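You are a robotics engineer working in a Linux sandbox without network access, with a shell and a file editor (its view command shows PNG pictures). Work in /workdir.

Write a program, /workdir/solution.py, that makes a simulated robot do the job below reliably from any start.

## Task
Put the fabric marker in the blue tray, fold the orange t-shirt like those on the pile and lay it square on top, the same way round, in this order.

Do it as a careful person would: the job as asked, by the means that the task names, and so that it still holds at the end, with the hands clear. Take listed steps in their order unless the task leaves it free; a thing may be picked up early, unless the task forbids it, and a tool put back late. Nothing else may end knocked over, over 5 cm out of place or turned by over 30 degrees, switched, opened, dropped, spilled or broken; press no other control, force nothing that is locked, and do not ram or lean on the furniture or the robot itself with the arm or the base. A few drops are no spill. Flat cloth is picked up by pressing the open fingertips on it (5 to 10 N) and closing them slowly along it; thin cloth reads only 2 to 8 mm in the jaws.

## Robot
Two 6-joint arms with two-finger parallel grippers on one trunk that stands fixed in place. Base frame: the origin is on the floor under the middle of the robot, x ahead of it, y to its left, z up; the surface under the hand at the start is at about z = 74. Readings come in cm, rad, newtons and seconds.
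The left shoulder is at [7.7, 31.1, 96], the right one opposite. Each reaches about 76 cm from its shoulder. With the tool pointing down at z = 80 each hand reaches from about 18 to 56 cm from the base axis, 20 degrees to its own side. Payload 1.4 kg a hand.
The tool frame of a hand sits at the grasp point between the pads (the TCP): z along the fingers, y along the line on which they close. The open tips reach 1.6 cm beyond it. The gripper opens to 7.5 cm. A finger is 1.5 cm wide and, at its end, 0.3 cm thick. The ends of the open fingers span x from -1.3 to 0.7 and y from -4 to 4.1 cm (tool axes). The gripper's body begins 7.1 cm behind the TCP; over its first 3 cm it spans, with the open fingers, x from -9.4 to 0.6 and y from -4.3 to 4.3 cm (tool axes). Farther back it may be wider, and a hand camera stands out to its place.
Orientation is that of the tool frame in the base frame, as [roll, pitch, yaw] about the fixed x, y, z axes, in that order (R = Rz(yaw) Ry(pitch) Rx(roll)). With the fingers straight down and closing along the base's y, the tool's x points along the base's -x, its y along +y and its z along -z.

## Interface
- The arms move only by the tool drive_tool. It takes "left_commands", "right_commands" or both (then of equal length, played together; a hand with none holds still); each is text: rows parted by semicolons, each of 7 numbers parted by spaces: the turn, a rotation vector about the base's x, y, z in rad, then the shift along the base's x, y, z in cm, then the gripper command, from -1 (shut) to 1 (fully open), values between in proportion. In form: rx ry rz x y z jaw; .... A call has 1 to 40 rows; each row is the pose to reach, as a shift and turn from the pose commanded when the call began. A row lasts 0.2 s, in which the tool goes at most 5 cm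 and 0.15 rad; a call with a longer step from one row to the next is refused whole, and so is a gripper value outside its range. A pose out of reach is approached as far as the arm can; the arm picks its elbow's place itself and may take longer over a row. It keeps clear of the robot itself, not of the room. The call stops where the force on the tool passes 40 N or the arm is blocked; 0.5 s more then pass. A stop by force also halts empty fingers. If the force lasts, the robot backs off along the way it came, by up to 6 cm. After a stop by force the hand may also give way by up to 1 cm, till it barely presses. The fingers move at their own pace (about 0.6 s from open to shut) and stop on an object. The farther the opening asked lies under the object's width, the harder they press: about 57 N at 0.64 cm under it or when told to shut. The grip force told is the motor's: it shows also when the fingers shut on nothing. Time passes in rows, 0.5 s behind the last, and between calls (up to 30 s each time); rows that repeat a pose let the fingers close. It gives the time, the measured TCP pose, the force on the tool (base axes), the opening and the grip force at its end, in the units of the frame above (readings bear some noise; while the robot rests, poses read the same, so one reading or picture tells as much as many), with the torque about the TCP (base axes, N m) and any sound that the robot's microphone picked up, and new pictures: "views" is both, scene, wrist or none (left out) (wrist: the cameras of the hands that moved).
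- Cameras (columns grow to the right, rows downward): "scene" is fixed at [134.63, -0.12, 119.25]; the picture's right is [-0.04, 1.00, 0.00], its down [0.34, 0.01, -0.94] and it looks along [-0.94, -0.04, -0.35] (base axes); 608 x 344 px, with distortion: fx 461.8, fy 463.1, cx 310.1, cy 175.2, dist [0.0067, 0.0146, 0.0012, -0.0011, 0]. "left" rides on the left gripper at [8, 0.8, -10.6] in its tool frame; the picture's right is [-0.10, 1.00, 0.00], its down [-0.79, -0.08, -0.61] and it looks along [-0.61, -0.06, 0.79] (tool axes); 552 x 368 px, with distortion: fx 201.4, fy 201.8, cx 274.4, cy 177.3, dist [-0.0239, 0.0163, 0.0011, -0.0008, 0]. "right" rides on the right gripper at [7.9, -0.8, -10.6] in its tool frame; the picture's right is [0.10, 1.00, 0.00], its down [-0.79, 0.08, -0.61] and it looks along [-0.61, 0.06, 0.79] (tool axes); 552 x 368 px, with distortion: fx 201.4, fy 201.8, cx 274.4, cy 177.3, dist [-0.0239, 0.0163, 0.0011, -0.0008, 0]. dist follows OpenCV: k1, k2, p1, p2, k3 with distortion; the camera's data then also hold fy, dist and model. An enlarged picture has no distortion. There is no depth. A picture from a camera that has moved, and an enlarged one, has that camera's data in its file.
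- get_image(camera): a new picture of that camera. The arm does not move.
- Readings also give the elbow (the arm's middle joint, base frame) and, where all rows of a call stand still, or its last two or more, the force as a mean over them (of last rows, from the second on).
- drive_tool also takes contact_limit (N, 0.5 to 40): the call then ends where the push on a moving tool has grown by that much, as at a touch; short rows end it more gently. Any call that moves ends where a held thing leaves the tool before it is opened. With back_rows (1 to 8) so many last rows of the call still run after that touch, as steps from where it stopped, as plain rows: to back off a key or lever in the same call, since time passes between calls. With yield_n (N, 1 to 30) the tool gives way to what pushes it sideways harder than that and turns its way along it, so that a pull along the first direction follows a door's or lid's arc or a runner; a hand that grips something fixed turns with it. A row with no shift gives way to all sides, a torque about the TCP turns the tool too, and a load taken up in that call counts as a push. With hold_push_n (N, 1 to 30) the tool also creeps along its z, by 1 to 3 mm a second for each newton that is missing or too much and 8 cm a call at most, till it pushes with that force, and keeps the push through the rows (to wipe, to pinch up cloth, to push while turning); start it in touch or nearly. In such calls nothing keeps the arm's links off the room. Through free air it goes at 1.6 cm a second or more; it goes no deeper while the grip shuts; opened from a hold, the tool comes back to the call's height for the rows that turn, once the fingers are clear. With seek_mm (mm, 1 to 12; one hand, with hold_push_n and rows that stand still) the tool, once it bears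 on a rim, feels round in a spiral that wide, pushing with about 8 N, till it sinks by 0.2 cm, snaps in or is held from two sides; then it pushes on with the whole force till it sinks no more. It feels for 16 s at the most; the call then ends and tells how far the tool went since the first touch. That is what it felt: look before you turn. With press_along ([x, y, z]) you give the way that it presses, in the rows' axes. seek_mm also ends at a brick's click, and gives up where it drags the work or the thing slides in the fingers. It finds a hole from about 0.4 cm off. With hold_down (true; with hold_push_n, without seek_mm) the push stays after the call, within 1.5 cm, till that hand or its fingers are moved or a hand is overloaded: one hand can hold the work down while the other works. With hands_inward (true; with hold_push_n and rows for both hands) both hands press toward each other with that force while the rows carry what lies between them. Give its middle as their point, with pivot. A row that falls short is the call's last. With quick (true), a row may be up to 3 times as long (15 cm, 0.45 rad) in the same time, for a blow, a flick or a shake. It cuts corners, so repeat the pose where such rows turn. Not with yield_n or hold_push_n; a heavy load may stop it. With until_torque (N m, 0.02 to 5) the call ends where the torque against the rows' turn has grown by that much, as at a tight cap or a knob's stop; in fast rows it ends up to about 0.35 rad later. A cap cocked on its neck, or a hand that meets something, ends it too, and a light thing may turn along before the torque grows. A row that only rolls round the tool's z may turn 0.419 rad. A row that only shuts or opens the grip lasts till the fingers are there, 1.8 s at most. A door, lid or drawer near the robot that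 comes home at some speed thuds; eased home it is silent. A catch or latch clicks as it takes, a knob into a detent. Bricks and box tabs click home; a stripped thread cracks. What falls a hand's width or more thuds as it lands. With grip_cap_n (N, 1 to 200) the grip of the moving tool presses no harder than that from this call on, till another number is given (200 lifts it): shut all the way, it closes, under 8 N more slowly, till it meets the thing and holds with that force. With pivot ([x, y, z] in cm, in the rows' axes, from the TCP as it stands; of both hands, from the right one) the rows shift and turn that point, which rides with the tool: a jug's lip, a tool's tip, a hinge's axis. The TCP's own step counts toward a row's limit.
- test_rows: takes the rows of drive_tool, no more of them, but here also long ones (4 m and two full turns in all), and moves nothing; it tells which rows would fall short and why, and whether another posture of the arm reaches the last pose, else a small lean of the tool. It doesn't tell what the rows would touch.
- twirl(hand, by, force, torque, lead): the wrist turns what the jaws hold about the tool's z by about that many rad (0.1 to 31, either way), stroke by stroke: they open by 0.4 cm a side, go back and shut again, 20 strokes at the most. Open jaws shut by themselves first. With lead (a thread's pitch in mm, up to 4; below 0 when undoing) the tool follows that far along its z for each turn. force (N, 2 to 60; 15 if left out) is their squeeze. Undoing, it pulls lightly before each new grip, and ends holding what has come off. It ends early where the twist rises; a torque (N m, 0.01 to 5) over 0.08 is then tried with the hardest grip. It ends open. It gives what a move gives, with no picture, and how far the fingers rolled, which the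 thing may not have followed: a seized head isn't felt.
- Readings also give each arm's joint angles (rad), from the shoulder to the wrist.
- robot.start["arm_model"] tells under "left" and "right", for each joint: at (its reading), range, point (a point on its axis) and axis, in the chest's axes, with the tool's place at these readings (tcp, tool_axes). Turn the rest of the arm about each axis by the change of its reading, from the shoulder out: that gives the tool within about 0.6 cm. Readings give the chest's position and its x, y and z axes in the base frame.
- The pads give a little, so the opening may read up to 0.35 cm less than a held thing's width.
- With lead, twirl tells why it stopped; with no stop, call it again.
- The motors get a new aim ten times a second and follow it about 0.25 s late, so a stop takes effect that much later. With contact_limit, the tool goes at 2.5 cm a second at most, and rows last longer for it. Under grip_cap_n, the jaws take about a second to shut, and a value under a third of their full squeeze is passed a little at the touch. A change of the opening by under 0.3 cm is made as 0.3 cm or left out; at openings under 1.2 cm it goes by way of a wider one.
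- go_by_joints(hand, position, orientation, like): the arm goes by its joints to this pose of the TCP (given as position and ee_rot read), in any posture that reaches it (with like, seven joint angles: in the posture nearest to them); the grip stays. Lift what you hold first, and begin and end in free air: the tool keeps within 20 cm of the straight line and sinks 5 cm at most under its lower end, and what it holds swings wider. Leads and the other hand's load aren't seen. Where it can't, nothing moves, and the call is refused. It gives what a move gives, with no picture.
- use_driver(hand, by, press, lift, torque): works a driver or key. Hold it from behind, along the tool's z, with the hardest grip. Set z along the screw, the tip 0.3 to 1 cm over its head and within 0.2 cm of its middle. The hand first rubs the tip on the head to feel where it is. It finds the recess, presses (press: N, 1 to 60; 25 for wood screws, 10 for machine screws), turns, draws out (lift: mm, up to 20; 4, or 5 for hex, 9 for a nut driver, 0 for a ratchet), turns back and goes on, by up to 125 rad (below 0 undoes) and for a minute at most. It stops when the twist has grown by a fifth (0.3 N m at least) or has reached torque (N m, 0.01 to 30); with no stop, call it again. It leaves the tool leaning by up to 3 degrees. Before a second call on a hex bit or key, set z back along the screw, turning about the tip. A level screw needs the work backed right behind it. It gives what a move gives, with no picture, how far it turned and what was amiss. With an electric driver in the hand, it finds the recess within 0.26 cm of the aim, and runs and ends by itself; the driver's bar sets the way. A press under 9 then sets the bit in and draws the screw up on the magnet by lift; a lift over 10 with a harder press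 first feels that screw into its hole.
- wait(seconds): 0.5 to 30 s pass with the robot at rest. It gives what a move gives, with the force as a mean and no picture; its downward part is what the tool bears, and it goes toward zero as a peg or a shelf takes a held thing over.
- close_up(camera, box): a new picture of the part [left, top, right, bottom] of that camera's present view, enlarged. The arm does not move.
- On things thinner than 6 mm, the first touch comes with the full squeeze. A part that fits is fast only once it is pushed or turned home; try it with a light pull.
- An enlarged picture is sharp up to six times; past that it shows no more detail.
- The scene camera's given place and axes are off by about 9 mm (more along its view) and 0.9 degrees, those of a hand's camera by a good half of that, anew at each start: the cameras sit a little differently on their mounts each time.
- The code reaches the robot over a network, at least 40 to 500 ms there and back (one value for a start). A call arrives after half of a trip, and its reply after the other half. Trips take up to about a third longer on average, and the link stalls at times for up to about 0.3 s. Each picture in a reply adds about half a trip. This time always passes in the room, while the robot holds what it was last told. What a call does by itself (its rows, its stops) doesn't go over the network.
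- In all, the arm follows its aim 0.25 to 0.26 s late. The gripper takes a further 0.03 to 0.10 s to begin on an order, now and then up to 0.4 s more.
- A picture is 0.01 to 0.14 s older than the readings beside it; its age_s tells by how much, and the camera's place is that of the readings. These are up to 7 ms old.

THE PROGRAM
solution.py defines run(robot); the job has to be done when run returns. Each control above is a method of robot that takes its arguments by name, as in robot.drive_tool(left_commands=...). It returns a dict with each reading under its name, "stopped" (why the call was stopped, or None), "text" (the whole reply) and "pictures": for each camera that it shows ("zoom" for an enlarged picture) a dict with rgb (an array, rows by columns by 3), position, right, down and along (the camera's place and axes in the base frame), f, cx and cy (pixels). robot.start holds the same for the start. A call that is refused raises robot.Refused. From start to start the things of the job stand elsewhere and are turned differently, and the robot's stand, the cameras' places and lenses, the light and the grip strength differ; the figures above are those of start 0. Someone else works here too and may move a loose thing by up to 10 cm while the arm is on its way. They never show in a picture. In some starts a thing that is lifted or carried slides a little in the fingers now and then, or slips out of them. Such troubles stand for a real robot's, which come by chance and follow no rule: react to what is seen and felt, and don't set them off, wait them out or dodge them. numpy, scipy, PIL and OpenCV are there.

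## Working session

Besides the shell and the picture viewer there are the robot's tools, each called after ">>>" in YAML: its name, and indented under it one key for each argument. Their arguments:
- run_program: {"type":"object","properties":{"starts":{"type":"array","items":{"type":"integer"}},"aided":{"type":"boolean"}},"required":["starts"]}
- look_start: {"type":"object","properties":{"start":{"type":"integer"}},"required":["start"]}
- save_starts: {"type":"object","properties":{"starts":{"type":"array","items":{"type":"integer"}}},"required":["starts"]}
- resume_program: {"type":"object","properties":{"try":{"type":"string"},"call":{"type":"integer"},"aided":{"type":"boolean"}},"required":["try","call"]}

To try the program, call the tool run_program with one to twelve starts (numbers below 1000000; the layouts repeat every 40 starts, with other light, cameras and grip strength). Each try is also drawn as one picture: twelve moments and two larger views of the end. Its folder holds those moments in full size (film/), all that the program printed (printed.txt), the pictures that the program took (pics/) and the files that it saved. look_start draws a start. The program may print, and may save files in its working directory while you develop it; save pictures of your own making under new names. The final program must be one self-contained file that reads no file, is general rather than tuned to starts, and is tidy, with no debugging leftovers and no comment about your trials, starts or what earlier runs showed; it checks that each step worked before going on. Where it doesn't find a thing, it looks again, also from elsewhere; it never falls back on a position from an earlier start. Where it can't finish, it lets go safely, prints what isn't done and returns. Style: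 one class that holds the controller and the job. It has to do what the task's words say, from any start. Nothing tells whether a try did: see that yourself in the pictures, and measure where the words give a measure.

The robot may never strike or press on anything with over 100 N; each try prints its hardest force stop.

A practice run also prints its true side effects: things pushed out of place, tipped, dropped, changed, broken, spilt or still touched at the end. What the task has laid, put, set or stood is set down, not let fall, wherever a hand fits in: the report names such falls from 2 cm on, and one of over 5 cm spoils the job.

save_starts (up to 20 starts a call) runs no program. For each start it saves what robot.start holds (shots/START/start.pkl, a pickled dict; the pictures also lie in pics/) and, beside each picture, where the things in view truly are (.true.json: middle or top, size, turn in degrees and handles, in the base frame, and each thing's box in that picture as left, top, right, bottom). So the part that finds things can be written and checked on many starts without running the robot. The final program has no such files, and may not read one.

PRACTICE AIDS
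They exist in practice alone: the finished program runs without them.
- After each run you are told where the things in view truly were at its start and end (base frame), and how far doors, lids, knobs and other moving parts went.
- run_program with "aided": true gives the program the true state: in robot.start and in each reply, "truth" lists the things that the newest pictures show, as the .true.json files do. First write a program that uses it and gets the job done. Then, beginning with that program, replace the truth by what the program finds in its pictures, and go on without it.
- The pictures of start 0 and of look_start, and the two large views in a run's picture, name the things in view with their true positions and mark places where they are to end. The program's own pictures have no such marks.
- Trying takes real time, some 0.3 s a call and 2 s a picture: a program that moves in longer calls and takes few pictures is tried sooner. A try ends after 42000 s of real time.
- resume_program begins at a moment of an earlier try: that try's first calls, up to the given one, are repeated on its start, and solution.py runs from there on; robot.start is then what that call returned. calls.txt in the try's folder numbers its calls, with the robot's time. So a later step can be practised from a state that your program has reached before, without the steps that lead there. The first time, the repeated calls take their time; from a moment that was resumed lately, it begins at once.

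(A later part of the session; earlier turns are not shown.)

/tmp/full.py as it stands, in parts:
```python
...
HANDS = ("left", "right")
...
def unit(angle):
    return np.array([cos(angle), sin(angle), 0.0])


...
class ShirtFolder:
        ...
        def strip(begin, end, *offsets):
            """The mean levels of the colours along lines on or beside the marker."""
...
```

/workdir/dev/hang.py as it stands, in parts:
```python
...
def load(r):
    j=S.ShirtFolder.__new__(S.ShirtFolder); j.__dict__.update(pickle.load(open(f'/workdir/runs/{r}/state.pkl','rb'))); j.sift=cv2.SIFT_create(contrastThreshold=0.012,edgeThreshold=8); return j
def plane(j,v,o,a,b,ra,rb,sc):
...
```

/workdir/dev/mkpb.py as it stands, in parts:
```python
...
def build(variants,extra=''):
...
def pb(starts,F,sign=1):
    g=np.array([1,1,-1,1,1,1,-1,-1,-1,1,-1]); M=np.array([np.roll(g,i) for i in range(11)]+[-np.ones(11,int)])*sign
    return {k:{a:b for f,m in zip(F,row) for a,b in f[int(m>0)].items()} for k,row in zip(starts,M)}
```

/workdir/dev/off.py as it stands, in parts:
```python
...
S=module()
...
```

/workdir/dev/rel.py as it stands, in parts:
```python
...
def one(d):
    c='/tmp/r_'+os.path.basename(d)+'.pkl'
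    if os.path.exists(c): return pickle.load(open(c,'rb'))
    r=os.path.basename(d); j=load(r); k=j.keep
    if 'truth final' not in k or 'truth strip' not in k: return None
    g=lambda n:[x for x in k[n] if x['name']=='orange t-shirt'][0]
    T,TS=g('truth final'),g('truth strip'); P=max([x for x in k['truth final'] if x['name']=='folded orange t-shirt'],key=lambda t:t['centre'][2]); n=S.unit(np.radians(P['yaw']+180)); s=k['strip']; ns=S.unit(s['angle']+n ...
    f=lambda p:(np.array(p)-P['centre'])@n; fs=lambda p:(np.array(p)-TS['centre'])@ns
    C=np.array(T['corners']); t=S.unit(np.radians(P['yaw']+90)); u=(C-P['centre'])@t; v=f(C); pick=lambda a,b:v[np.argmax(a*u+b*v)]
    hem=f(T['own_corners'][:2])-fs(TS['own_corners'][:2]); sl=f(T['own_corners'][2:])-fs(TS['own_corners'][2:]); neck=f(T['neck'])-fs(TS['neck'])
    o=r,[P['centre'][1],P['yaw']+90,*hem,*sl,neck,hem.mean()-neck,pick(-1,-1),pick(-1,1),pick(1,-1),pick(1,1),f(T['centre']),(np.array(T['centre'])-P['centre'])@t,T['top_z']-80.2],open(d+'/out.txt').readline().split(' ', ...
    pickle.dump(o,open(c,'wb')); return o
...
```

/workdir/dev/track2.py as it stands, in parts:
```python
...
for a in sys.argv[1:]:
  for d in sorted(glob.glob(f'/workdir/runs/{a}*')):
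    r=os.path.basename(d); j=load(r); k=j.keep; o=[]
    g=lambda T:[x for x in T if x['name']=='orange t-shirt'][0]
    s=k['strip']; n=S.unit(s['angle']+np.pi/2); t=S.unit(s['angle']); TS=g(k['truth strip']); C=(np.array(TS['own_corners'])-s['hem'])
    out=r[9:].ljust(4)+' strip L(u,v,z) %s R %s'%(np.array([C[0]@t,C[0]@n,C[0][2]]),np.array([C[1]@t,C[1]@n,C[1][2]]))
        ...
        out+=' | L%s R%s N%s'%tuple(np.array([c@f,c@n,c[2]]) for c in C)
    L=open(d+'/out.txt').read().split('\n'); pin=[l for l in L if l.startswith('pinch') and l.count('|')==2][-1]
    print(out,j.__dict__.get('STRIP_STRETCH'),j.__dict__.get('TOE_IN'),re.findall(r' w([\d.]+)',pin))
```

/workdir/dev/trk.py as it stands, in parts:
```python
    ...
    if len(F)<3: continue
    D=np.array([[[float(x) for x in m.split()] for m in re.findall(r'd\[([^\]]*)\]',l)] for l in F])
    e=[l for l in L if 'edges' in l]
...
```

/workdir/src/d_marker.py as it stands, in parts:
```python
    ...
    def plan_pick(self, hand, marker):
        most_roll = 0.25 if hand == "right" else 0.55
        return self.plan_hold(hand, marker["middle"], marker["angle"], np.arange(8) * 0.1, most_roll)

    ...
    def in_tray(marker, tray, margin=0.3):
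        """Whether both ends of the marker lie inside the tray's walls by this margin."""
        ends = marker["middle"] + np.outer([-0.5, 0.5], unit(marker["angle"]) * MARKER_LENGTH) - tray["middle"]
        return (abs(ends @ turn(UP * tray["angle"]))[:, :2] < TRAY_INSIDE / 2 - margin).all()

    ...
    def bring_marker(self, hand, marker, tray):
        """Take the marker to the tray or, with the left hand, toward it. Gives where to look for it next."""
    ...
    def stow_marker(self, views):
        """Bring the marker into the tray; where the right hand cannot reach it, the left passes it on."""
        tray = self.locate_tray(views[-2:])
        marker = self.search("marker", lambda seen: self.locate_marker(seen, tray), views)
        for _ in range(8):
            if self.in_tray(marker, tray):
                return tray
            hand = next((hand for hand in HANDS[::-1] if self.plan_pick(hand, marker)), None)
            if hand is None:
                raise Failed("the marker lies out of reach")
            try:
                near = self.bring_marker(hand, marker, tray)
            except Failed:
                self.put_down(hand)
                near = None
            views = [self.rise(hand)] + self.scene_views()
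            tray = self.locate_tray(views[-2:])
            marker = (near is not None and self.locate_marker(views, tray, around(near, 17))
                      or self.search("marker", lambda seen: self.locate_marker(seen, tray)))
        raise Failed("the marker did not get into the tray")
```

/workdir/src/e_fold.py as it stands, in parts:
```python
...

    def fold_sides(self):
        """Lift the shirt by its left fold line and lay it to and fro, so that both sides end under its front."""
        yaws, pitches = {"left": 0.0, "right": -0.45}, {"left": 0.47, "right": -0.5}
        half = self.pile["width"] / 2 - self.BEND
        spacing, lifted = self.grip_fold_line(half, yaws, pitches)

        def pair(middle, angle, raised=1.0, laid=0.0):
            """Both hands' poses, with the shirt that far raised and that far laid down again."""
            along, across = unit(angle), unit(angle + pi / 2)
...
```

```bash
cd /workdir/dev; export OMP_NUM_THREADS=1 OPENBLAS_NUM_THREADS=1; cat > mine2.py <<'E'
from hang import *
import glob,os
np.set_printoptions(precision=1,suppress=True,linewidth=220)
def one(d):
    c='/tmp/m2_'+os.path.basename(d)+'.pkl'
    if os.path.exists(c): return pickle.load(open(c,'rb'))
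    r=os.path.basename(d); j=load(r); k=j.keep
    if 'truth final' not in k or 'truth strip' not in k: return None
    g=lambda T:[x for x in T if x['name']=='orange t-shirt'][0]
    s=k['strip']; n=S.unit(s['angle']+np.pi/2); t=S.unit(s['angle']); TS=g(k['truth strip']); C=(np.array(TS['own_corners'])-s['hem'])
    T=g(k['truth final']); P=max([x for x in k['truth final'] if x['name']=='folded orange t-shirt'],key=lambda t:t['centre'][2]); a=np.radians(P['yaw']+90); N=S.unit(a+np.pi/2); TT=S.unit(a)
    F=np.array(T['own_corners'])-P['centre']; K=np.array(T['corners'])-P['centre']; fl=(K@N)[np.argmax(K@TT+K@N)]
    L=open(d+'/out.txt').read().split('\n'); i=next(k for k,l in enumerate(L) if l.startswith('fold_sides'))
    pin=[l for l in L[:i] if l.startswith('pinch') and l.count('|')==2][-1]; w=[float(x) for x in re.findall(r' w([\d.]+)',pin)]
    FS=[l for l in L if l.startswith('fold_sides')]
    D=np.array([[[float(x) for x in m.split()] for m in re.findall(r'd\[([^\]]*)\]',l)] for l in FS]); al=S.unit(0.7)
    o=r,[F[0]@N,F[0]@TT,fl,C[0]@t,C[0]@n,C[1]@t,C[1]@n,C[2]@t,C[2]@n,C[3]@t,C[3]@n,(np.array(TS['neck'])-s['hem'])@t,s['angle'],s['length'],*w,D[-3,1]@al,D[-1,1]@al,D[-1,0]@al,D[-3,1,2]],open(d+'/out.txt').readline().split(' ',2)[-1].strip()
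    pickle.dump(o,open(c,'wb')); return o
rows=[one(d) for a in sys.argv[1:] for d in sorted(glob.glob(f'/workdir/runs/{a}*')) if os.path.exists(d+'/state.pkl')]; rows=[r for r in rows if r]
N='Lv Lu fL sLu sLv sRu sRv s2u s2v s3u s3v neck ang len wl wr dRk dRe dLe dRz'.split()
print(' '*13,' '.join(n.rjust(5) for n in N))
for r in sorted(rows,key=lambda r:r[1][3]): print(r[0].ljust(13),' '.join(('%5.2f' if i in(12,14,15) else '%5.1f')%v for i,v in enumerate(r[1])),r[2].replace("'",'').replace(': ','=')[:70])
X=np.array([r[1] for r in rows]); C=np.corrcoef(X.T)
for k in range(4): print(('corr '+N[k]).ljust(13),' '.join('%5.2f'%v for v in C[k]))
E
python3 mine2.py 039 046 049 050 060
```

```text
                 Lv    Lu    fL   sLu   sLv   sRu   sRv   s2u   s2v   s3u   s3v  neck   ang   len    wl    wr   dRk   dRe   dLe   dRz
039_start205    3.9   6.3  10.8  -1.1   1.7  -0.6  -1.0  33.1   7.4  33.7  -5.3  42.1  0.76  43.7  0.34  0.36   0.2   0.5  -0.6  -0.2 {SLOW1=1.0, SLOW2=1.0, SHIFT=0.6, SMOOTHING=4.0, START=2.9, TOE=0.25, 
049_start134    2.4   9.3   8.0  -1.1   2.5   0.6  -8.3  31.1   4.9  33.9  -5.6  42.3  0.75  43.3  0.29  0.40   0.5   0.6  -0.5  -0.2 {SKEW=0.025, HEM_SHORT=1.6, BEND=1.35}
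060_start175    2.1   6.7   7.4  -0.9   2.8   0.6   0.4  34.3   7.5  32.9  -6.4  42.5  0.77  43.4  0.33  0.36   0.9   0.9  -0.9  -0.1 {STRIP_STRETCH=-0.5, LAID_STRETCH=2.2, GSHIFT=0.6, HEM_DROP=2.5, HEM_S
049_start146    4.1   8.8   9.1  -0.9   3.3  -0.3  -2.1  33.0   6.7  33.5  -3.1  42.5  0.79  43.5  0.36  0.30   0.4   0.6  -0.5  -0.3 {SKEW=0.055, HEM_SHORT=2.5, BEND=1.35}
060_start266    1.1   7.3   5.0  -0.8   0.5  -0.1  -3.9  31.2   4.9  34.0  -5.9  42.3  0.79  43.4  0.36  0.48   0.1   0.4  -0.5  -0.3 {STRIP_STRETCH=-0.5, LAID_STRETCH=2.2, GSHIFT=-0.6, HEM_DROP=1.6, HEM_
049_start123    3.3   9.8  10.7  -0.8   3.5   0.0  -0.2  34.4   1.6  33.6  -3.9  41.2  0.77  42.6  0.32  0.37   1.0   1.4  -1.3  -0.3 {SKEW=0.025, HEM_SHORT=2.5, BEND=1.35}
039_start208    5.2  10.0   9.5  -0.7   2.3   0.9  -1.0  34.4   6.8  33.6  -5.7  43.3  0.76  44.0  0.30  0.30   0.6   0.9  -0.6  -0.1 {SLOW1=1.8, SLOW2=1.8, SHIFT=0.3, SMOOTHING=5.5, START=3.4, TOE=0.0, G
039_start203    7.4   2.2  13.0  -0.6   2.1   1.2  -1.3  36.1   2.4  33.8  -5.5  42.3  0.77  43.1  0.33  0.43   0.9   0.1   0.0   0.0 {SLOW1=1.0, SLOW2=1.8, SHIFT=0.3, SMOOTHING=4.0, START=2.9, TOE=0.25, 
060_start261    2.8   6.2   7.6  -0.6   2.8   0.3  -0.8  34.5   6.9  33.9  -6.4  42.8  0.76  43.6  0.34  0.39   0.5   0.6  -0.5  -0.2 {STRIP_STRETCH=-0.5, LAID_STRETCH=2.2, GSHIFT=0.6, HEM_DROP=1.6, HEM_S
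046_start215    4.2   9.2   8.5  -0.6   2.3   0.1  -1.4  34.0   5.9  33.8  -6.9  42.4  0.74  43.4  0.34  0.38   0.8   0.8  -0.9  -0.2 {LIFT=11, LAY=8, DROP=3, TOE_IN=0.15, STRIP_STRETCH=1.1, SMOOTHING=5.0
050_start134    4.5   9.0  10.1  -0.5   1.5  -0.3  -3.7  33.0   5.8  34.1  -4.0  42.6  0.76  43.7  0.38  0.32   0.3   0.5  -0.3  -0.1 {LAID_STRETCH=0.7, RPITCH=0.3, LEAST_SPACING=11.2}
060_start160    0.9   7.4   7.6  -0.5   2.8   0.4  -1.4  33.9   6.5  33.8  -4.3  42.8  0.76  43.6  0.34  0.29   0.6   0.6  -0.6  -0.2 {STRIP_STRETCH=-0.5, LAID_STRETCH=2.2, GSHIFT=-0.6, HEM_DROP=1.6, HEM_
050_start146    2.5   9.2   9.5  -0.5   1.0  -0.4  -1.5  32.8   6.9  34.0  -3.6  42.5  0.76  43.6  0.36  0.51   0.1   0.3  -0.3  -0.3 {LAID_STRETCH=1.4, RPITCH=0.3, LEAST_SPACING=11.2}
060_start169    5.3  10.5   9.2  -0.4   3.4   0.1  -3.6  31.9   7.9  34.2  -2.9  42.4  0.78  43.1  0.35  0.35   0.7   0.8  -0.7  -0.2 {STRIP_STRETCH=0.1, LAID_STRETCH=1.6, GSHIFT=-0.6, HEM_DROP=2.5, HEM_S
046_start216    1.8   4.9   6.3  -0.4   2.3   0.1  -2.5  33.2   7.1  33.6  -5.8  42.5  0.77  43.3  0.37  0.37   0.4   0.6  -0.7  -0.1 {LIFT=11, LAY=11, DROP=4, TOE_IN=0.35, STRIP_STRETCH=0.3, SMOOTHING=5.
046_start214    3.2   6.9   6.8  -0.3   1.0   0.3  -1.8  32.9   5.9  34.1  -3.2  43.0  0.76  43.7  0.34  0.37   0.3   0.5  -0.5  -0.3 {LIFT=7, LAY=11, DROP=4, TOE_IN=0.35, STRIP_STRETCH=1.1, SMOOTHING=4.0
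060_start248    2.0   6.8   8.1  -0.2   1.1   1.2  -1.5  35.1   5.8  34.0  -7.8  43.2  0.76  43.2  0.37  0.33   0.5   0.8  -0.7  -0.3 {STRIP_STRETCH=0.1, LAID_STRETCH=1.6, GSHIFT=0.6, HEM_DROP=1.6, HEM_SH
050_start157    1.6   9.3   7.2  -0.2   2.6   0.9  -1.9  34.0   6.9  34.3  -5.3  43.2  0.76  43.4  0.36  0.29   0.8   0.7  -0.7  -0.0 {LAID_STRETCH=1.4, RPITCH=0.3, LEAST_SPACING=11.2}
049_start155    1.7   6.9   8.8  -0.1   0.8   0.7  -6.3  33.1   5.5  34.4  -6.1  42.8  0.78  43.0  0.36  0.30   0.3   0.6  -0.5  -0.2 {SKEW=0.055, HEM_SHORT=1.6, BEND=1.35}
039_start211    5.6   8.9   9.9  -0.1   1.9   0.8  -1.2  34.8   6.0  33.9  -7.5  43.2  0.75  43.6  0.34  0.36   0.6   0.9  -0.7   0.1 {SLOW1=1.0, SLOW2=1.0, SHIFT=0.6, SMOOTHING=4.0, START=2.9, TOE=0.0, G
039_start200    5.8   7.6  10.5  -0.1   2.8   0.4  -2.5  34.1   6.0  34.3  -7.1  43.2  0.75  43.7  0.38  0.35   0.5   0.6  -0.6  -0.3 {SLOW1=1.8, SLOW2=1.8, SHIFT=0.3, SMOOTHING=4.0, START=2.9, TOE=0.25, 
049_start135    4.2   8.8   9.7  -0.1   3.2  -0.0  -1.7  34.0   5.1  34.1  -5.7  42.5  0.75  43.1  0.32  0.46   0.7   0.7  -0.9  -0.0 {SKEW=0.025, HEM_SHORT=1.6, BEND=1.55}
046_start243    3.4   7.1   8.5  -0.1   3.1  -0.1  -1.6  33.3   5.0  33.6  -5.0  42.0  0.76  43.0  0.33  0.36   0.9   1.3  -1.1  -0.1 {LIFT=11, LAY=11, DROP=4, TOE_IN=0.15, STRIP_STRETCH=0.3, SMOOTHING=4.
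046_start219    3.2   9.0   9.0  -0.1   2.8   1.1  -5.1  33.4   4.0  34.0  -6.1  43.1  0.76  43.3  0.31  0.31   0.4   0.7  -0.6  -0.1 {LIFT=7, LAY=8, DROP=3, TOE_IN=0.15, STRIP_STRETCH=0.3, SMOOTHING=4.0,
050_start243    5.4   6.5  12.6  -0.0   3.0   0.1  -1.5  34.6   4.8  34.2  -4.7  42.5  0.76  43.2  0.36  0.36   0.6   1.0  -1.3  -0.5 {LAID_STRETCH=0.7, RPITCH=0.42, LEAST_SPACING=10.5}
050_start151    1.4   7.2   8.1  -0.0   2.0   0.6  -3.8  33.2   6.6  34.6  -6.0  43.1  0.77  43.2  0.35  0.29   0.7   0.7  -0.6   0.1 {LAID_STRETCH=1.4, RPITCH=0.42, LEAST_SPACING=10.5}
060_start273    5.0   9.5  10.3   0.1   1.0   0.6  -3.4  32.1   4.6  34.8  -4.7  42.7  0.77  43.0  0.27  0.29   0.6   0.4  -0.8   0.1 {STRIP_STRETCH=0.1, LAID_STRETCH=1.6, GSHIFT=0.6, HEM_DROP=1.6, HEM_SH
050_start123    0.6   7.7   9.7   0.1   2.4  -0.8  -1.9  32.2   4.3  33.8  -4.7  41.3  0.74  42.8  0.30  0.39   0.8   1.2  -1.0  -0.4 {LAID_STRETCH=1.4, RPITCH=0.42, LEAST_SPACING=10.5}
046_start218    1.1   7.8   7.6   0.2   0.8   0.8  -1.8  34.1   5.8  35.1  -7.0  43.4  0.75  43.5  0.36  0.29   0.3   0.6  -0.6  -0.2 {LIFT=7, LAY=11, DROP=4, TOE_IN=0.15, STRIP_STRETCH=0.3, SMOOTHING=5.0
050_start203    3.2   8.6  10.9   0.2   2.2   0.2  -0.7  33.8   5.2  33.6  -5.2  42.2  0.76  42.9  0.33  0.36   0.8   1.2  -1.3  -0.1 {LAID_STRETCH=1.4, RPITCH=0.3, LEAST_SPACING=11.2}
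049_start124    0.8   8.4   7.5   0.2   2.2   0.9  -2.4  34.0   6.0  34.8  -5.3  43.4  0.75  43.3  0.32  0.28   0.9   0.8  -0.9  -0.2 {SKEW=0.055, HEM_SHORT=1.6, BEND=1.35}
039_start204    4.6   8.3   8.5   0.2   2.6   0.4  -3.4  33.7   6.0  35.0  -5.6  43.0  0.78  43.3  0.35  0.28   0.6   0.7  -0.6  -0.3 {SLOW1=1.0, SLOW2=1.0, SHIFT=0.6, SMOOTHING=5.5, START=3.4, TOE=0.0, G
039_start202    0.9   5.9   6.4   0.2   0.4   1.1  -2.0  34.4   6.9  34.8  -5.1  43.3  0.76  43.5  0.41  0.38   0.5   0.5  -0.6  -0.2 {SLOW1=1.8, SLOW2=1.0, SHIFT=0.6, SMOOTHING=5.5, START=3.4, TOE=0.25, 
049_start122    2.2   6.0   7.9   0.2   1.2   1.0  -1.4  33.9   7.0  34.6  -5.4  43.2  0.80  43.5  0.36  0.42   0.3   0.6  -0.8  -0.2 {SKEW=0.055, HEM_SHORT=2.5, BEND=1.55}
049_start151    2.1   6.2   7.8   0.2   1.3   0.3  -2.5  34.0   6.0  34.8  -4.2  43.1  0.77  43.4  0.35  0.35   0.6   0.6  -0.6  -0.1 {SKEW=0.025, HEM_SHORT=2.5, BEND=1.35}
039_start209    8.0   8.7  10.5   0.3   3.0   1.1  -3.8  33.6   6.6  34.2  -6.6  43.5  0.76  43.6  0.36  0.28   0.5   0.9  -0.5  -0.2 {SLOW1=1.0, SLOW2=1.8, SHIFT=0.3, SMOOTHING=5.5, START=3.4, TOE=0.25, 
049_start157    1.6   6.6   9.1   0.3   3.1   0.4  -2.4  33.8   5.6  35.3  -3.9  43.2  0.77  43.5  0.32  0.29   0.4   0.5  -0.6  -0.1 {SKEW=0.025, HEM_SHORT=1.6, BEND=1.55}
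050_start135    3.2   9.3   9.1   0.4   1.0  -0.3  -1.7  34.5   4.3  33.9  -5.3  42.4  0.73  43.1  0.32  0.49   0.6   0.6  -0.8  -0.2 {LAID_STRETCH=0.7, RPITCH=0.42, LEAST_SPACING=10.5}
039_start210    3.5   8.7   8.3   0.4   2.4   1.1  -1.6  34.8   6.6  34.8  -6.0  43.7  0.74  43.8  0.34  0.50   0.5   0.6  -0.5   0.0 {SLOW1=1.8, SLOW2=1.0, SHIFT=0.6, SMOOTHING=5.5, START=3.4, TOE=0.25, 
049_start137    0.2   6.3   6.8   0.5   1.1   1.3  -1.3  34.6   7.3  34.9  -3.4  44.0  0.76  44.0  0.39  0.35   0.2   0.4  -0.5  -0.2 {SKEW=0.055, HEM_SHORT=1.6, BEND=1.55}
046_start221    4.7   9.0   9.5   0.5   2.4   1.3  -2.1  34.3   6.1  34.9  -5.4  43.7  0.75  43.5  0.36  0.29   0.7   0.7  -0.6  -0.0 {LIFT=11, LAY=8, DROP=3, TOE_IN=0.35, STRIP_STRETCH=1.1, SMOOTHING=4.0
050_start145    2.7   8.8   9.7   0.5   1.5   0.5  -1.9  33.9   7.1  35.3  -4.2  43.4  0.78  43.7  0.32  0.37   0.3   0.4  -0.5  -0.2 {LAID_STRETCH=0.7, RPITCH=0.42, LEAST_SPACING=10.5}
046_start212    6.2   9.5   8.2   0.5   1.5   1.3  -1.9  34.4   4.9  34.9  -5.8  43.7  0.75  43.5  0.35  0.38   0.3   0.5  -0.7  -0.3 {LIFT=7, LAY=8, DROP=3, TOE_IN=0.15, STRIP_STRETCH=1.1, SMOOTHING=5.0,
050_start122    2.9   6.6   8.9   0.5   1.9   0.7  -2.7  34.2   5.7  35.1  -4.1  43.6  0.79  43.8  0.33  0.35   0.3   0.4  -0.8  -0.3 {LAID_STRETCH=0.7, RPITCH=0.3, LEAST_SPACING=11.2}
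060_start253    6.8   9.7   9.6   0.5   1.1   2.5  -1.6  36.6   5.4  35.2  -5.4  44.2  0.76  44.0  0.38  0.29   0.2   0.6  -0.7  -0.4 {STRIP_STRETCH=0.1, LAID_STRETCH=1.6, GSHIFT=-0.6, HEM_DROP=2.5, HEM_S
039_start206    4.8   8.7   8.3   0.5   0.7   1.1  -3.2  33.6   6.1  35.0  -6.1  43.5  0.77  43.6  0.36  0.33   0.4   0.6  -0.6  -0.2 {SLOW1=1.8, SLOW2=1.0, SHIFT=0.6, SMOOTHING=4.0, START=2.9, TOE=0.0, G
046_start213    2.6   7.4   7.2   0.5   2.2   1.3  -1.4  34.9   6.5  34.7  -5.4  43.9  0.76  44.3  0.38  0.38   0.4   0.5  -0.6  -0.3 {LIFT=11, LAY=8, DROP=3, TOE_IN=0.35, STRIP_STRETCH=0.3, SMOOTHING=5.0
060_start262    4.4   9.3   8.3   0.5   1.3   1.6  -0.4  35.4   6.7  34.9  -6.5  43.7  0.78  43.6  0.38  0.49   0.3   0.5  -0.6  -0.3 {STRIP_STRETCH=-0.5, LAID_STRETCH=2.2, GSHIFT=-0.6, HEM_DROP=2.5, HEM_
050_start127    2.3   9.7   9.6   0.6   1.1   1.3  -4.5  33.9   6.0  35.4  -7.8  43.8  0.76  43.3  0.32  0.29   0.3   0.7  -0.5  -0.1 {LAID_STRETCH=1.4, RPITCH=0.42, LEAST_SPACING=10.5}
046_start220    2.0   5.2   8.5   0.6   1.3   0.7  -3.2  33.8   5.9  34.9  -7.0  43.4  0.77  43.1  0.36  0.40   0.2   0.8  -0.6  -0.3 {LIFT=7, LAY=8, DROP=3, TOE_IN=0.35, STRIP_STRETCH=0.3, SMOOTHING=4.0,
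046_start217    5.1   9.2  10.4   0.7   1.2   1.3  -2.1  34.3   6.0  35.3  -3.4  43.8  0.75  44.3  0.36  0.34   0.1   0.4  -0.4  -0.3 {LIFT=11, LAY=11, DROP=4, TOE_IN=0.15, STRIP_STRETCH=1.1, SMOOTHING=4.
049_start145    3.1   9.0  10.5   0.7   1.0   1.2  -1.1  34.6   7.0  35.1  -4.3  43.7  0.77  43.9  0.32  0.38   0.2   0.5  -0.6  -0.3 {SKEW=0.055, HEM_SHORT=2.5, BEND=1.55}
050_start137    7.5   9.7   9.2   0.7   1.1   1.1  -2.2  32.4   6.0  35.4  -5.3  43.9  0.76  44.0  0.31  0.35  -0.0   0.6  -0.5  -0.4 {LAID_STRETCH=0.7, RPITCH=0.3, LEAST_SPACING=11.2}
060_start276    6.8  10.0  11.1   0.8   1.1   1.6  -1.2  35.2   7.0  35.3  -6.1  43.9  0.78  43.9  0.37  0.31   0.2   0.6  -0.7  -0.4 {STRIP_STRETCH=0.1, LAID_STRETCH=1.6, GSHIFT=0.6, HEM_DROP=2.5, HEM_SH
039_start207    8.6   7.9  10.1   0.9   2.6   2.2  -2.0  35.6   6.1  34.9  -6.2  44.5  0.77  44.1  0.34  0.34   0.7   0.6  -0.5  -0.1 {SLOW1=1.8, SLOW2=1.8, SHIFT=0.3, SMOOTHING=4.0, START=2.9, TOE=0.0, G
049_start127    1.7   7.9   7.9   0.9  -0.2   1.3  -3.9  33.4   6.3  35.7  -6.2  43.8  0.77  43.5  0.29  0.38   0.3   0.6  -0.5  -0.2 {SKEW=0.025, HEM_SHORT=2.5, BEND=1.55}
060_start269    3.9   8.5   9.3   0.9   1.0   1.1  -3.3  34.2   5.4  35.4  -6.1  43.9  0.79  43.6  0.33  0.29   0.3   0.6  -0.6  -0.2 {STRIP_STRETCH=0.1, LAID_STRETCH=1.6, GSHIFT=-0.6, HEM_DROP=1.6, HEM_S
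060_start252    2.5   7.3   9.1   1.2   0.3   1.5  -1.6  35.0   6.1  35.9  -4.5  44.1  0.78  43.9  0.35  0.30   0.3   0.6  -0.5  -0.3 {STRIP_STRETCH=-0.5, LAID_STRETCH=2.2, GSHIFT=0.6, HEM_DROP=2.5, HEM_S
046_start222    5.5  10.0   9.1   1.5   0.5   1.7  -3.3  35.1   5.0  36.2  -6.1  44.5  0.77  43.6  0.34  0.38   0.3   0.5  -0.6  -0.1 {LIFT=7, LAY=11, DROP=4, TOE_IN=0.35, STRIP_STRETCH=1.1, SMOOTHING=5.0
039_start201    5.5   8.1  10.1   2.7   7.5   0.1  -2.9  33.3   7.0  34.9  -4.9  43.3  0.77  43.8  0.36  0.40   0.3   0.5  -0.4  -0.5 {SLOW1=1.0, SLOW2=1.8, SHIFT=0.3, SMOOTHING=5.5, START=3.4, TOE=0.0, G
corr Lv        1.00  0.31  0.63  0.21  0.21  0.31  0.08  0.29 -0.13  0.11 -0.11  0.25 -0.01  0.28  0.01 -0.06 -0.02 -0.07  0.12 -0.08
corr Lu        0.31  1.00  0.15  0.17  0.01  0.13 -0.12 -0.12  0.03  0.19  0.03  0.17 -0.22  0.14 -0.23 -0.12 -0.08  0.18 -0.16 -0.05
corr fL        0.63  0.15  1.00  0.12  0.24 -0.01  0.12  0.26 -0.33  0.02  0.08 -0.09 -0.05 -0.07 -0.22 -0.09  0.13  0.12 -0.10 -0.07
corr sLu       0.21  0.17  0.12  1.00 -0.01  0.49 -0.04  0.32  0.12  0.79 -0.07  0.69  0.07  0.36  0.10 -0.05 -0.34 -0.20  0.12 -0.25
```

```bash
cd /workdir/dev; export OMP_NUM_THREADS=1 OPENBLAS_NUM_THREADS=1
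python3 - <<'E'
f='/workdir/src/d_marker.py'; s=open(f).read()
def sub(a,b):
    global s
    assert s.count(a)==1,a
    s=s.replace(a,b)
sub('''        for _ in range(8):
            if self.in_tray(marker, tray):
                return tray
            hand = next((hand for hand in HANDS[::-1] if self.plan_pick(hand, marker)), None)
''','''        balked = None
        for _ in range(8):
            if self.in_tray(marker, tray):
                return tray
            order = HANDS if balked == "right" else HANDS[::-1]
            hand = next((hand for hand in order if self.plan_pick(hand, marker)), None)
''')
sub('''                near = self.bring_marker(hand, marker, tray)
''','''                near, balked = self.bring_marker(hand, marker, tray), None
''')
sub('''                near = None
''','''                near, balked = None, hand
''')
open(f,'w').write(s)
from mkpb import *
starts=[243,203,123,135,205,200,209,207,217,145,211,137]
F=[({'STRIP_STRETCH':-1.1},{'STRIP_STRETCH':-0.5}),
   ({'GSHIFT':0.0},{'GSHIFT':0.6}),
   ({'TOTAL':1.2},{'TOTAL':1.9}),
   ({'TOE_IN':0.3},{'TOE_IN':0.45}),
   ({'HEM_DROP':1.1,'HEM_SHORT':1.5},{'HEM_DROP':1.6,'HEM_SHORT':2.0})]
V=pb(starts,F)
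for k,v in V.items(): v['LAID_STRETCH']=round(v['TOTAL']-v['STRIP_STRETCH'],2); print(k,v)
build(V)
E
```

```text
243 {'STRIP_STRETCH': -0.5, 'GSHIFT': 0.6, 'TOTAL': 1.2, 'TOE_IN': 0.45, 'HEM_DROP': 1.6, 'HEM_SHORT': 2.0, 'LAID_STRETCH': 1.7}
203 {'STRIP_STRETCH': -1.1, 'GSHIFT': 0.6, 'TOTAL': 1.9, 'TOE_IN': 0.3, 'HEM_DROP': 1.6, 'HEM_SHORT': 2.0, 'LAID_STRETCH': 3.0}
123 {'STRIP_STRETCH': -0.5, 'GSHIFT': 0.0, 'TOTAL': 1.9, 'TOE_IN': 0.45, 'HEM_DROP': 1.1, 'HEM_SHORT': 1.5, 'LAID_STRETCH': 2.4}
135 {'STRIP_STRETCH': -1.1, 'GSHIFT': 0.6, 'TOTAL': 1.2, 'TOE_IN': 0.45, 'HEM_DROP': 1.6, 'HEM_SHORT': 2.0, 'LAID_STRETCH': 2.3}
205 {'STRIP_STRETCH': -1.1, 'GSHIFT': 0.0, 'TOTAL': 1.9, 'TOE_IN': 0.3, 'HEM_DROP': 1.6, 'HEM_SHORT': 2.0, 'LAID_STRETCH': 3.0}
200 {'STRIP_STRETCH': -1.1, 'GSHIFT': 0.0, 'TOTAL': 1.2, 'TOE_IN': 0.45, 'HEM_DROP': 1.1, 'HEM_SHORT': 1.5, 'LAID_STRETCH': 2.3}
209 {'STRIP_STRETCH': -0.5, 'GSHIFT': 0.0, 'TOTAL': 1.2, 'TOE_IN': 0.3, 'HEM_DROP': 1.6, 'HEM_SHORT': 2.0, 'LAID_STRETCH': 1.7}
207 {'STRIP_STRETCH': -0.5, 'GSHIFT': 0.6, 'TOTAL': 1.2, 'TOE_IN': 0.3, 'HEM_DROP': 1.1, 'HEM_SHORT': 1.5, 'LAID_STRETCH': 1.7}
217 {'STRIP_STRETCH': -0.5, 'GSHIFT': 0.6, 'TOTAL': 1.9, 'TOE_IN': 0.3, 'HEM_DROP': 1.1, 'HEM_SHORT': 1.5, 'LAID_STRETCH': 2.4}
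145 {'STRIP_STRETCH': -1.1, 'GSHIFT': 0.6, 'TOTAL': 1.9, 'TOE_IN': 0.45, 'HEM_DROP': 1.1, 'HEM_SHORT': 1.5, 'LAID_STRETCH': 3.0}
211 {'STRIP_STRETCH': -0.5, 'GSHIFT': 0.0, 'TOTAL': 1.9, 'TOE_IN': 0.45, 'HEM_DROP': 1.6, 'HEM_SHORT': 2.0, 'LAID_STRETCH': 2.4}
137 {'STRIP_STRETCH': -1.1, 'GSHIFT': 0.0, 'TOTAL': 1.2, 'TOE_IN': 0.3, 'HEM_DROP': 1.1, 'HEM_SHORT': 1.5, 'LAID_STRETCH': 2.3}
```

>>> run_program:
  starts: [243,203,123,135,205,200,209,207,217,145,211,137]
  aided: true

```text
start 243: the program ran to its end; ended at 250 s after 95 calls; force stops 0; side effects: none; picture: runs/061_start243/film.png
truly, at the start (base frame, cm): fabric marker middle [37.6, 32.4, 74.8], turned 11.0 degrees; blue tray top [60.4, -40.7, 74.4], turned -66.0 degrees; orange t-shirt middle [42.8, 1.0, 74.2], its own corners (two of the hem, then the upper outer ends) [[18.5, 16.0, 74.2], [20.9, -17.2, 74.2], [56.0, -23.3, 74.3], [52.5, 27.0, 74.3]], the middle of its top edge [63.1, 2.5, 74.2], 100% lying open; folded orange t-shirt middle [30.8, -32.2, 79.2], turned -92.0 degrees; folded orange t-shirt middle [30.7, -32.3, 77.1], turned -91.0 degrees; folded orange t-shirt middle [31.2, -33.1, 75.0], turned -93.0 degrees
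truly, at the end (base frame, cm): fabric marker middle [59.9, -41.1, 75.2], turned -66.0 degrees; blue tray top [60.4, -40.7, 74.4], turned -66.0 degrees; orange t-shirt middle [30.1, -32.1, 81.9], its own corners (two of the hem, then the upper outer ends) [[36.3, -31.2, 81.9], [39.3, -37.8, 80.8], [34.7, -31.6, 81.7], [36.1, -36.5, 82.4]], the middle of its top edge [41.1, -32.3, 80.4], 26% lying open; folded orange t-shirt middle [30.8, -32.2, 79.2], turned -92.0 degrees; folded orange t-shirt middle [30.6, -32.3, 77.1], turned -91.0 degrees; folded orange t-shirt middle [31.2, -33.1, 75.0], turned -93.0 degrees
Done: the marker is in the tray and the t-shirt lies folded on the pile.

start 203: the program ran to its end; ended at 231 s after 95 calls; force stops 0; side effects: none; picture: runs/061_start203/film.png
truly, at the start (base frame, cm): fabric marker middle [37.6, 32.4, 74.8], turned 11.0 degrees; blue tray top [60.4, -40.7, 74.4], turned -66.0 degrees; orange t-shirt middle [42.8, 1.0, 74.2], its own corners (two of the hem, then the upper outer ends) [[18.5, 16.0, 74.2], [20.9, -17.2, 74.2], [56.0, -23.3, 74.3], [52.5, 27.0, 74.3]], the middle of its top edge [63.1, 2.5, 74.2], 100% lying open; folded orange t-shirt middle [30.8, -32.2, 79.2], turned -92.0 degrees; folded orange t-shirt middle [30.7, -32.3, 77.1], turned -91.0 degrees; folded orange t-shirt middle [31.2, -33.1, 75.0], turned -93.0 degrees
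truly, at the end (base frame, cm): fabric marker middle [59.9, -41.2, 75.2], turned -66.0 degrees; blue tray top [60.4, -40.7, 74.4], turned -66.0 degrees; orange t-shirt middle [29.6, -31.6, 81.8], its own corners (two of the hem, then the upper outer ends) [[37.0, -30.6, 80.6], [37.6, -40.7, 81.1], [33.5, -29.0, 82.2], [35.5, -35.8, 82.3]], the middle of its top edge [41.0, -31.8, 80.4], 28% lying open; folded orange t-shirt middle [30.8, -32.2, 79.2], turned -92.0 degrees; folded orange t-shirt middle [30.6, -32.3, 77.1], turned -91.0 degrees; folded orange t-shirt middle [31.2, -33.1, 75.0], turned -93.0 degrees
Done: the marker is in the tray and the t-shirt lies folded on the pile.

start 123: the program ran to its end; ended at 208 s after 91 calls; force stops 0; side effects: none; picture: runs/061_start123/film.png
truly, at the start (base frame, cm): fabric marker middle [37.6, 32.4, 74.8], turned 11.0 degrees; blue tray top [60.4, -40.7, 74.4], turned -66.0 degrees; orange t-shirt middle [42.8, 1.0, 74.2], its own corners (two of the hem, then the upper outer ends) [[18.5, 16.0, 74.2], [20.9, -17.2, 74.2], [56.0, -23.3, 74.3], [52.5, 27.0, 74.3]], the middle of its top edge [63.1, 2.5, 74.2], 100% lying open; folded orange t-shirt middle [30.8, -32.2, 79.2], turned -92.0 degrees; folded orange t-shirt middle [30.7, -32.3, 77.1], turned -91.0 degrees; folded orange t-shirt middle [31.2, -33.1, 75.0], turned -93.0 degrees; blue tray middle [60.4, -40.7, 75.5], turned -66.0 degrees
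truly, at the end (base frame, cm): fabric marker middle [59.1, -40.8, 75.2], turned -69.0 degrees; blue tray top [60.4, -40.7, 74.4], turned -66.0 degrees; orange t-shirt middle [30.1, -31.8, 81.6], its own corners (two of the hem, then the upper outer ends) [[37.7, -25.7, 81.2], [39.9, -35.1, 81.0], [34.3, -30.0, 80.9], [34.6, -38.3, 82.2]], the middle of its top edge [41.7, -33.2, 80.4], 28% lying open; folded orange t-shirt middle [30.8, -32.2, 79.2], turned -92.0 degrees; folded orange t-shirt middle [30.6, -32.3, 77.1], turned -91.0 degrees; folded orange t-shirt middle [31.2, -33.1, 75.0], turned -93.0 degrees
Done: the marker is in the tray and the t-shirt lies folded on the pile.

start 135: the program ran to its end; ended at 219 s after 91 calls; force stops 0; side effects: none; picture: runs/061_start135/film.png
truly, at the start (base frame, cm): fabric marker middle [40.8, 28.8, 74.8], turned 2.0 degrees; blue tray top [59.4, -40.0, 74.4], turned -115.0 degrees; orange t-shirt middle [42.8, 1.0, 74.2], its own corners (two of the hem, then the upper outer ends) [[18.5, 16.0, 74.2], [20.9, -17.2, 74.2], [56.0, -23.3, 74.3], [52.5, 27.0, 74.3]], the middle of its top edge [63.1, 2.5, 74.2], 100% lying open; folded orange t-shirt middle [31.3, -31.3, 79.2], turned -85.0 degrees; folded orange t-shirt middle [31.4, -30.9, 77.1], turned -84.0 degrees; folded orange t-shirt middle [32.1, -31.6, 75.0], turned -86.0 degrees; blue tray middle [59.4, -40.0, 75.5], turned -115.0 degrees
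truly, at the end (base frame, cm): fabric marker middle [58.4, -39.7, 75.2], turned 66.0 degrees; blue tray top [59.1, -39.9, 74.4], turned -115.0 degrees; orange t-shirt middle [30.2, -31.2, 81.6], its own corners (two of the hem, then the upper outer ends) [[39.3, -24.5, 80.7], [38.7, -31.5, 81.4], [34.9, -26.8, 81.7], [35.6, -37.1, 82.7]], the middle of its top edge [42.2, -30.9, 81.3], 28% lying open; folded orange t-shirt middle [31.3, -31.3, 79.2], turned -85.0 degrees; folded orange t-shirt middle [31.4, -30.9, 77.1], turned -84.0 degrees; folded orange t-shirt middle [32.1, -31.6, 75.0], turned -86.0 degrees; blue tray middle [59.1, -39.9, 75.5], turned -115.0 degrees
Done: the marker is in the tray and the t-shirt lies folded on the pile.

start 205: the program ran to its end; ended at 208 s after 92 calls; force stops 0; side effects: none; picture: runs/061_start205/film.png
truly, at the start (base frame, cm): fabric marker middle [56.3, 31.7, 74.8], turned 10.0 degrees; blue tray top [54.4, -35.8, 74.4], turned -96.0 degrees; orange t-shirt middle [42.8, 1.0, 74.2], its own corners (two of the hem, then the upper outer ends) [[18.5, 16.0, 74.2], [20.9, -17.2, 74.2], [56.0, -23.3, 74.3], [52.5, 27.0, 74.3]], the middle of its top edge [63.1, 2.5, 74.2], 100% lying open; folded orange t-shirt middle [31.1, -32.0, 79.2], turned -95.0 degrees; folded orange t-shirt middle [31.0, -32.2, 77.1], turned -94.0 degrees; folded orange t-shirt middle [31.5, -33.0, 75.0], turned -96.0 degrees
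truly, at the end (base frame, cm): fabric marker middle [53.4, -36.5, 75.2], turned -96.0 degrees; blue tray top [54.4, -35.8, 74.4], turned -96.0 degrees; orange t-shirt middle [30.4, -31.6, 81.7], its own corners (two of the hem, then the upper outer ends) [[38.5, -30.2, 81.9], [39.1, -35.8, 81.4], [36.6, -28.1, 82.2], [34.0, -38.7, 82.9]], the middle of its top edge [41.7, -32.1, 80.4], 27% lying open; folded orange t-shirt middle [31.1, -32.0, 79.2], turned -95.0 degrees; folded orange t-shirt middle [31.0, -32.2, 77.1], turned -94.0 degrees; folded orange t-shirt middle [31.5, -33.0, 75.0], turned -96.0 degrees; blue tray middle [54.4, -35.8, 75.5], turned -96.0 degrees
Done: the marker is in the tray and the t-shirt lies folded on the pile.

start 200: the program ran to its end; ended at 217 s after 91 calls; force stops 0; side effects: none; picture: runs/061_start200/film.png
truly, at the start (base frame, cm): fabric marker middle [50.5, 30.7, 74.8], turned 8.0 degrees; orange t-shirt middle [42.8, 1.0, 74.2], its own corners (two of the hem, then the upper outer ends) [[18.5, 16.0, 74.2], [20.9, -17.2, 74.2], [56.0, -23.3, 74.3], [52.5, 27.0, 74.3]], the middle of its top edge [63.1, 2.5, 74.2], 100% lying open; folded orange t-shirt middle [30.0, -32.4, 79.2], turned -89.0 degrees; folded orange t-shirt middle [30.1, -32.3, 77.1], turned -88.0 degrees; folded orange t-shirt middle [30.6, -33.0, 75.0], turned -90.0 degrees
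truly, at the end (base frame, cm): fabric marker middle [62.6, -37.4, 75.2], turned -70.0 degrees; blue tray top [63.6, -37.5, 74.4], turned -72.0 degrees; orange t-shirt middle [29.4, -32.8, 81.7], its own corners (two of the hem, then the upper outer ends) [[37.3, -28.5, 80.4], [38.3, -33.9, 81.6], [34.6, -29.0, 82.2], [33.9, -39.7, 82.4]], the middle of its top edge [40.9, -32.7, 80.4], 26% lying open; folded orange t-shirt middle [30.0, -32.4, 79.2], turned -89.0 degrees; folded orange t-shirt middle [30.1, -32.3, 77.1], turned -88.0 degrees; folded orange t-shirt middle [30.6, -33.0, 75.0], turned -90.0 degrees
Done: the marker is in the tray and the t-shirt lies folded on the pile.

start 209: the program ran to its end; ended at 210 s after 91 calls; force stops 0; side effects: none; picture: runs/061_start209/film.png
truly, at the start (base frame, cm): fabric marker middle [50.4, 38.8, 74.8], turned 4.0 degrees; blue tray top [59.5, -38.0, 74.4], turned -80.0 degrees; orange t-shirt middle [42.8, 1.0, 74.2], its own corners (two of the hem, then the upper outer ends) [[18.5, 16.0, 74.2], [20.9, -17.2, 74.2], [56.0, -23.3, 74.3], [52.5, 27.0, 74.3]], the middle of its top edge [63.1, 2.5, 74.2], 100% lying open; folded orange t-shirt middle [31.0, -32.7, 79.2], turned -87.0 degrees; folded orange t-shirt middle [31.1, -32.4, 77.1], turned -85.0 degrees; folded orange t-shirt middle [31.8, -33.1, 75.0], turned -88.0 degrees
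truly, at the end (base frame, cm): fabric marker middle [58.3, -39.0, 75.2], turned -78.0 degrees; blue tray top [59.4, -38.1, 74.4], turned -80.0 degrees; orange t-shirt middle [30.3, -32.8, 81.8], its own corners (two of the hem, then the upper outer ends) [[40.0, -28.5, 80.5], [38.9, -34.5, 81.2], [35.4, -32.2, 82.1], [35.1, -37.7, 82.4]], the middle of its top edge [41.4, -32.7, 80.5], 27% lying open; folded orange t-shirt middle [31.0, -32.7, 79.2], turned -87.0 degrees; folded orange t-shirt middle [31.1, -32.4, 77.1], turned -86.0 degrees; folded orange t-shirt middle [31.8, -33.1, 75.0], turned -88.0 degrees; blue tray middle [59.4, -38.1, 75.5], turned -80.0 degrees
Done: the marker is in the tray and the t-shirt lies folded on the pile.

start 207: the program ran to its end; ended at 209 s after 91 calls; force stops 0; side effects: none; picture: runs/061_start207/film.png
truly, at the start (base frame, cm): fabric marker middle [61.0, 31.8, 74.8], turned -33.0 degrees; blue tray top [53.6, -39.7, 74.4], turned -76.0 degrees; orange t-shirt middle [42.8, 1.0, 74.2], its own corners (two of the hem, then the upper outer ends) [[18.5, 16.0, 74.2], [20.9, -17.2, 74.2], [56.0, -23.3, 74.3], [52.5, 27.0, 74.3]], the middle of its top edge [63.1, 2.5, 74.2], 100% lying open; folded orange t-shirt middle [30.1, -36.8, 79.2], turned -92.0 degrees; folded orange t-shirt middle [30.0, -36.9, 77.1], turned -91.0 degrees; folded orange t-shirt middle [30.5, -37.7, 75.0], turned -94.0 degrees
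truly, at the end (base frame, cm): fabric marker middle [52.8, -39.5, 75.2], turned -76.0 degrees; blue tray top [53.8, -39.6, 74.4], turned -76.0 degrees; orange t-shirt middle [29.1, -37.2, 81.8], its own corners (two of the hem, then the upper outer ends) [[38.3, -34.8, 81.1], [38.0, -39.4, 81.3], [34.4, -36.7, 81.7], [33.2, -42.8, 81.9]], the middle of its top edge [40.2, -37.7, 80.4], 26% lying open; folded orange t-shirt middle [30.1, -36.8, 79.2], turned -92.0 degrees; folded orange t-shirt middle [30.0, -36.9, 77.1], turned -91.0 degrees; folded orange t-shirt middle [30.5, -37.7, 75.0], turned -94.0 degrees; blue tray middle [53.8, -39.6, 75.5], turned -76.0 degrees
Done: the marker is in the tray and the t-shirt lies folded on the pile.

start 217: the program ran to its end; ended at 214 s after 92 calls; force stops 0; side effects: none; picture: runs/061_start217/film.png
truly, at the start (base frame, cm): fabric marker middle [61.7, 32.9, 74.8], turned -3.0 degrees; blue tray top [52.6, -41.4, 74.4], turned -87.0 degrees; orange t-shirt middle [42.8, 1.0, 74.2], its own corners (two of the hem, then the upper outer ends) [[18.5, 16.0, 74.2], [20.9, -17.2, 74.2], [56.0, -23.3, 74.3], [52.5, 27.0, 74.3]], the middle of its top edge [63.1, 2.5, 74.2], 100% lying open; folded orange t-shirt middle [31.1, -37.2, 79.2], turned -88.0 degrees; folded orange t-shirt middle [31.2, -37.0, 77.1], turned -87.0 degrees; folded orange t-shirt middle [31.7, -37.8, 75.0], turned -89.0 degrees; blue tray middle [52.6, -41.4, 75.5], turned -87.0 degrees
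truly, at the end (base frame, cm): fabric marker middle [52.1, -41.5, 75.2], turned -87.0 degrees; blue tray top [52.9, -41.4, 74.4], turned -87.0 degrees; orange t-shirt middle [30.3, -37.1, 81.7], its own corners (two of the hem, then the upper outer ends) [[39.5, -31.4, 81.2], [41.1, -40.7, 80.9], [35.9, -37.2, 81.2], [34.3, -43.1, 81.8]], the middle of its top edge [41.3, -37.4, 80.6], 28% lying open; folded orange t-shirt middle [31.1, -37.2, 79.2], turned -88.0 degrees; folded orange t-shirt middle [31.2, -37.0, 77.1], turned -87.0 degrees; folded orange t-shirt middle [31.7, -37.8, 75.0], turned -89.0 degrees; blue tray middle [52.9, -41.4, 75.5], turned -87.0 degrees
Done: the marker is in the tray and the t-shirt lies folded on the pile.

start 145: the program ran to its end; ended at 202 s after 92 calls; force stops 0; side effects: none; picture: runs/061_start145/film.png
truly, at the start (base frame, cm): fabric marker middle [42.0, 38.2, 74.8], turned -32.0 degrees; blue tray top [55.4, -42.4, 74.4], turned -90.0 degrees; orange t-shirt middle [42.8, 1.0, 74.2], its own corners (two of the hem, then the upper outer ends) [[18.5, 16.0, 74.2], [20.9, -17.2, 74.2], [56.0, -23.3, 74.3], [52.5, 27.0, 74.3]], the middle of its top edge [63.1, 2.5, 74.2], 100% lying open; folded orange t-shirt middle [31.3, -37.8, 79.2], turned -91.0 degrees; folded orange t-shirt middle [31.2, -37.8, 77.1], turned -90.0 degrees; folded orange t-shirt middle [31.7, -38.6, 75.0], turned -93.0 degrees
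truly, at the end (base frame, cm): fabric marker middle [54.7, -43.2, 75.2], turned -89.0 degrees; blue tray top [55.3, -42.4, 74.4], turned -90.0 degrees; orange t-shirt middle [30.0, -37.9, 81.8], its own corners (two of the hem, then the upper outer ends) [[36.7, -36.9, 80.6], [39.4, -41.6, 81.0], [34.3, -33.4, 81.9], [33.1, -45.2, 81.7]], the middle of its top edge [41.4, -38.0, 80.4], 26% lying open; folded orange t-shirt middle [31.3, -37.8, 79.2], turned -91.0 degrees; folded orange t-shirt middle [31.2, -37.8, 77.1], turned -90.0 degrees; folded orange t-shirt middle [31.7, -38.6, 75.0], turned -93.0 degrees; blue tray middle [55.3, -42.4, 75.5], turned -90.0 degrees
Done: the marker is in the tray and the t-shirt lies folded on the pile.

start 211: the program ran to its end; ended at 252 s after 92 calls; force stops 0; side effects: none; picture: runs/061_start211/film.png
truly, at the start (base frame, cm): fabric marker middle [40.9, 34.7, 74.8], turned -9.0 degrees; blue tray top [52.5, -34.7, 74.4], turned -92.0 degrees; orange t-shirt middle [42.8, 1.0, 74.2], its own corners (two of the hem, then the upper outer ends) [[18.5, 16.0, 74.2], [20.9, -17.2, 74.2], [56.0, -23.3, 74.3], [52.5, 27.0, 74.3]], the middle of its top edge [63.1, 2.5, 74.2], 100% lying open; folded orange t-shirt middle [31.5, -32.6, 79.2], turned -95.0 degrees; folded orange t-shirt middle [31.4, -33.0, 77.1], turned -94.0 degrees; folded orange t-shirt middle [31.9, -33.8, 75.0], turned -97.0 degrees; blue tray middle [52.5, -34.7, 75.5], turned -92.0 degrees
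truly, at the end (base frame, cm): fabric marker middle [51.8, -35.5, 75.2], turned -90.0 degrees; blue tray top [52.5, -34.7, 74.4], turned -92.0 degrees; orange t-shirt middle [30.8, -32.8, 81.5], its own corners (two of the hem, then the upper outer ends) [[39.8, -29.9, 81.2], [39.9, -36.6, 81.0], [36.5, -29.1, 82.1], [33.9, -40.5, 82.8]], the middle of its top edge [42.3, -33.7, 80.4], 27% lying open; folded orange t-shirt middle [31.5, -32.7, 79.2], turned -95.0 degrees; folded orange t-shirt middle [31.4, -33.0, 77.1], turned -94.0 degrees; folded orange t-shirt middle [31.9, -33.8, 75.0], turned -97.0 degrees; blue tray middle [52.5, -34.7, 75.5], turned -92.0 degrees
Done: the marker is in the tray and the t-shirt lies folded on the pile.

start 137: the program ran to its end; ended at 213 s after 91 calls; force stops 0; side effects: none; picture: runs/061_start137/film.png
truly, at the start (base frame, cm): fabric marker middle [61.7, 32.9, 74.8], turned -3.0 degrees; blue tray top [52.6, -41.4, 74.4], turned -87.0 degrees; orange t-shirt middle [42.8, 1.0, 74.2], its own corners (two of the hem, then the upper outer ends) [[18.5, 16.0, 74.2], [20.9, -17.2, 74.2], [56.0, -23.3, 74.3], [52.5, 27.0, 74.3]], the middle of its top edge [63.1, 2.5, 74.2], 100% lying open; folded orange t-shirt middle [31.1, -37.2, 79.2], turned -88.0 degrees; folded orange t-shirt middle [31.2, -37.0, 77.1], turned -87.0 degrees; folded orange t-shirt middle [31.7, -37.8, 75.0], turned -89.0 degrees; blue tray middle [52.6, -41.4, 75.5], turned -87.0 degrees
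truly, at the end (base frame, cm): fabric marker middle [51.8, -41.7, 75.2], turned -87.0 degrees; blue tray top [52.6, -41.4, 74.4], turned -87.0 degrees; orange t-shirt middle [30.5, -37.4, 81.8], its own corners (two of the hem, then the upper outer ends) [[38.0, -34.8, 81.0], [40.8, -44.9, 81.4], [34.5, -33.7, 82.4], [34.6, -41.4, 82.1]], the middle of its top edge [41.6, -36.7, 80.4], 27% lying open; folded orange t-shirt middle [31.1, -37.2, 79.2], turned -88.0 degrees; folded orange t-shirt middle [31.2, -37.0, 77.1], turned -87.0 degrees; folded orange t-shirt middle [31.7, -37.8, 75.0], turned -89.0 degrees; blue tray middle [52.6, -41.4, 75.5], turned -87.0 degrees
Done: the marker is in the tray and the t-shirt lies folded on the pile.
```

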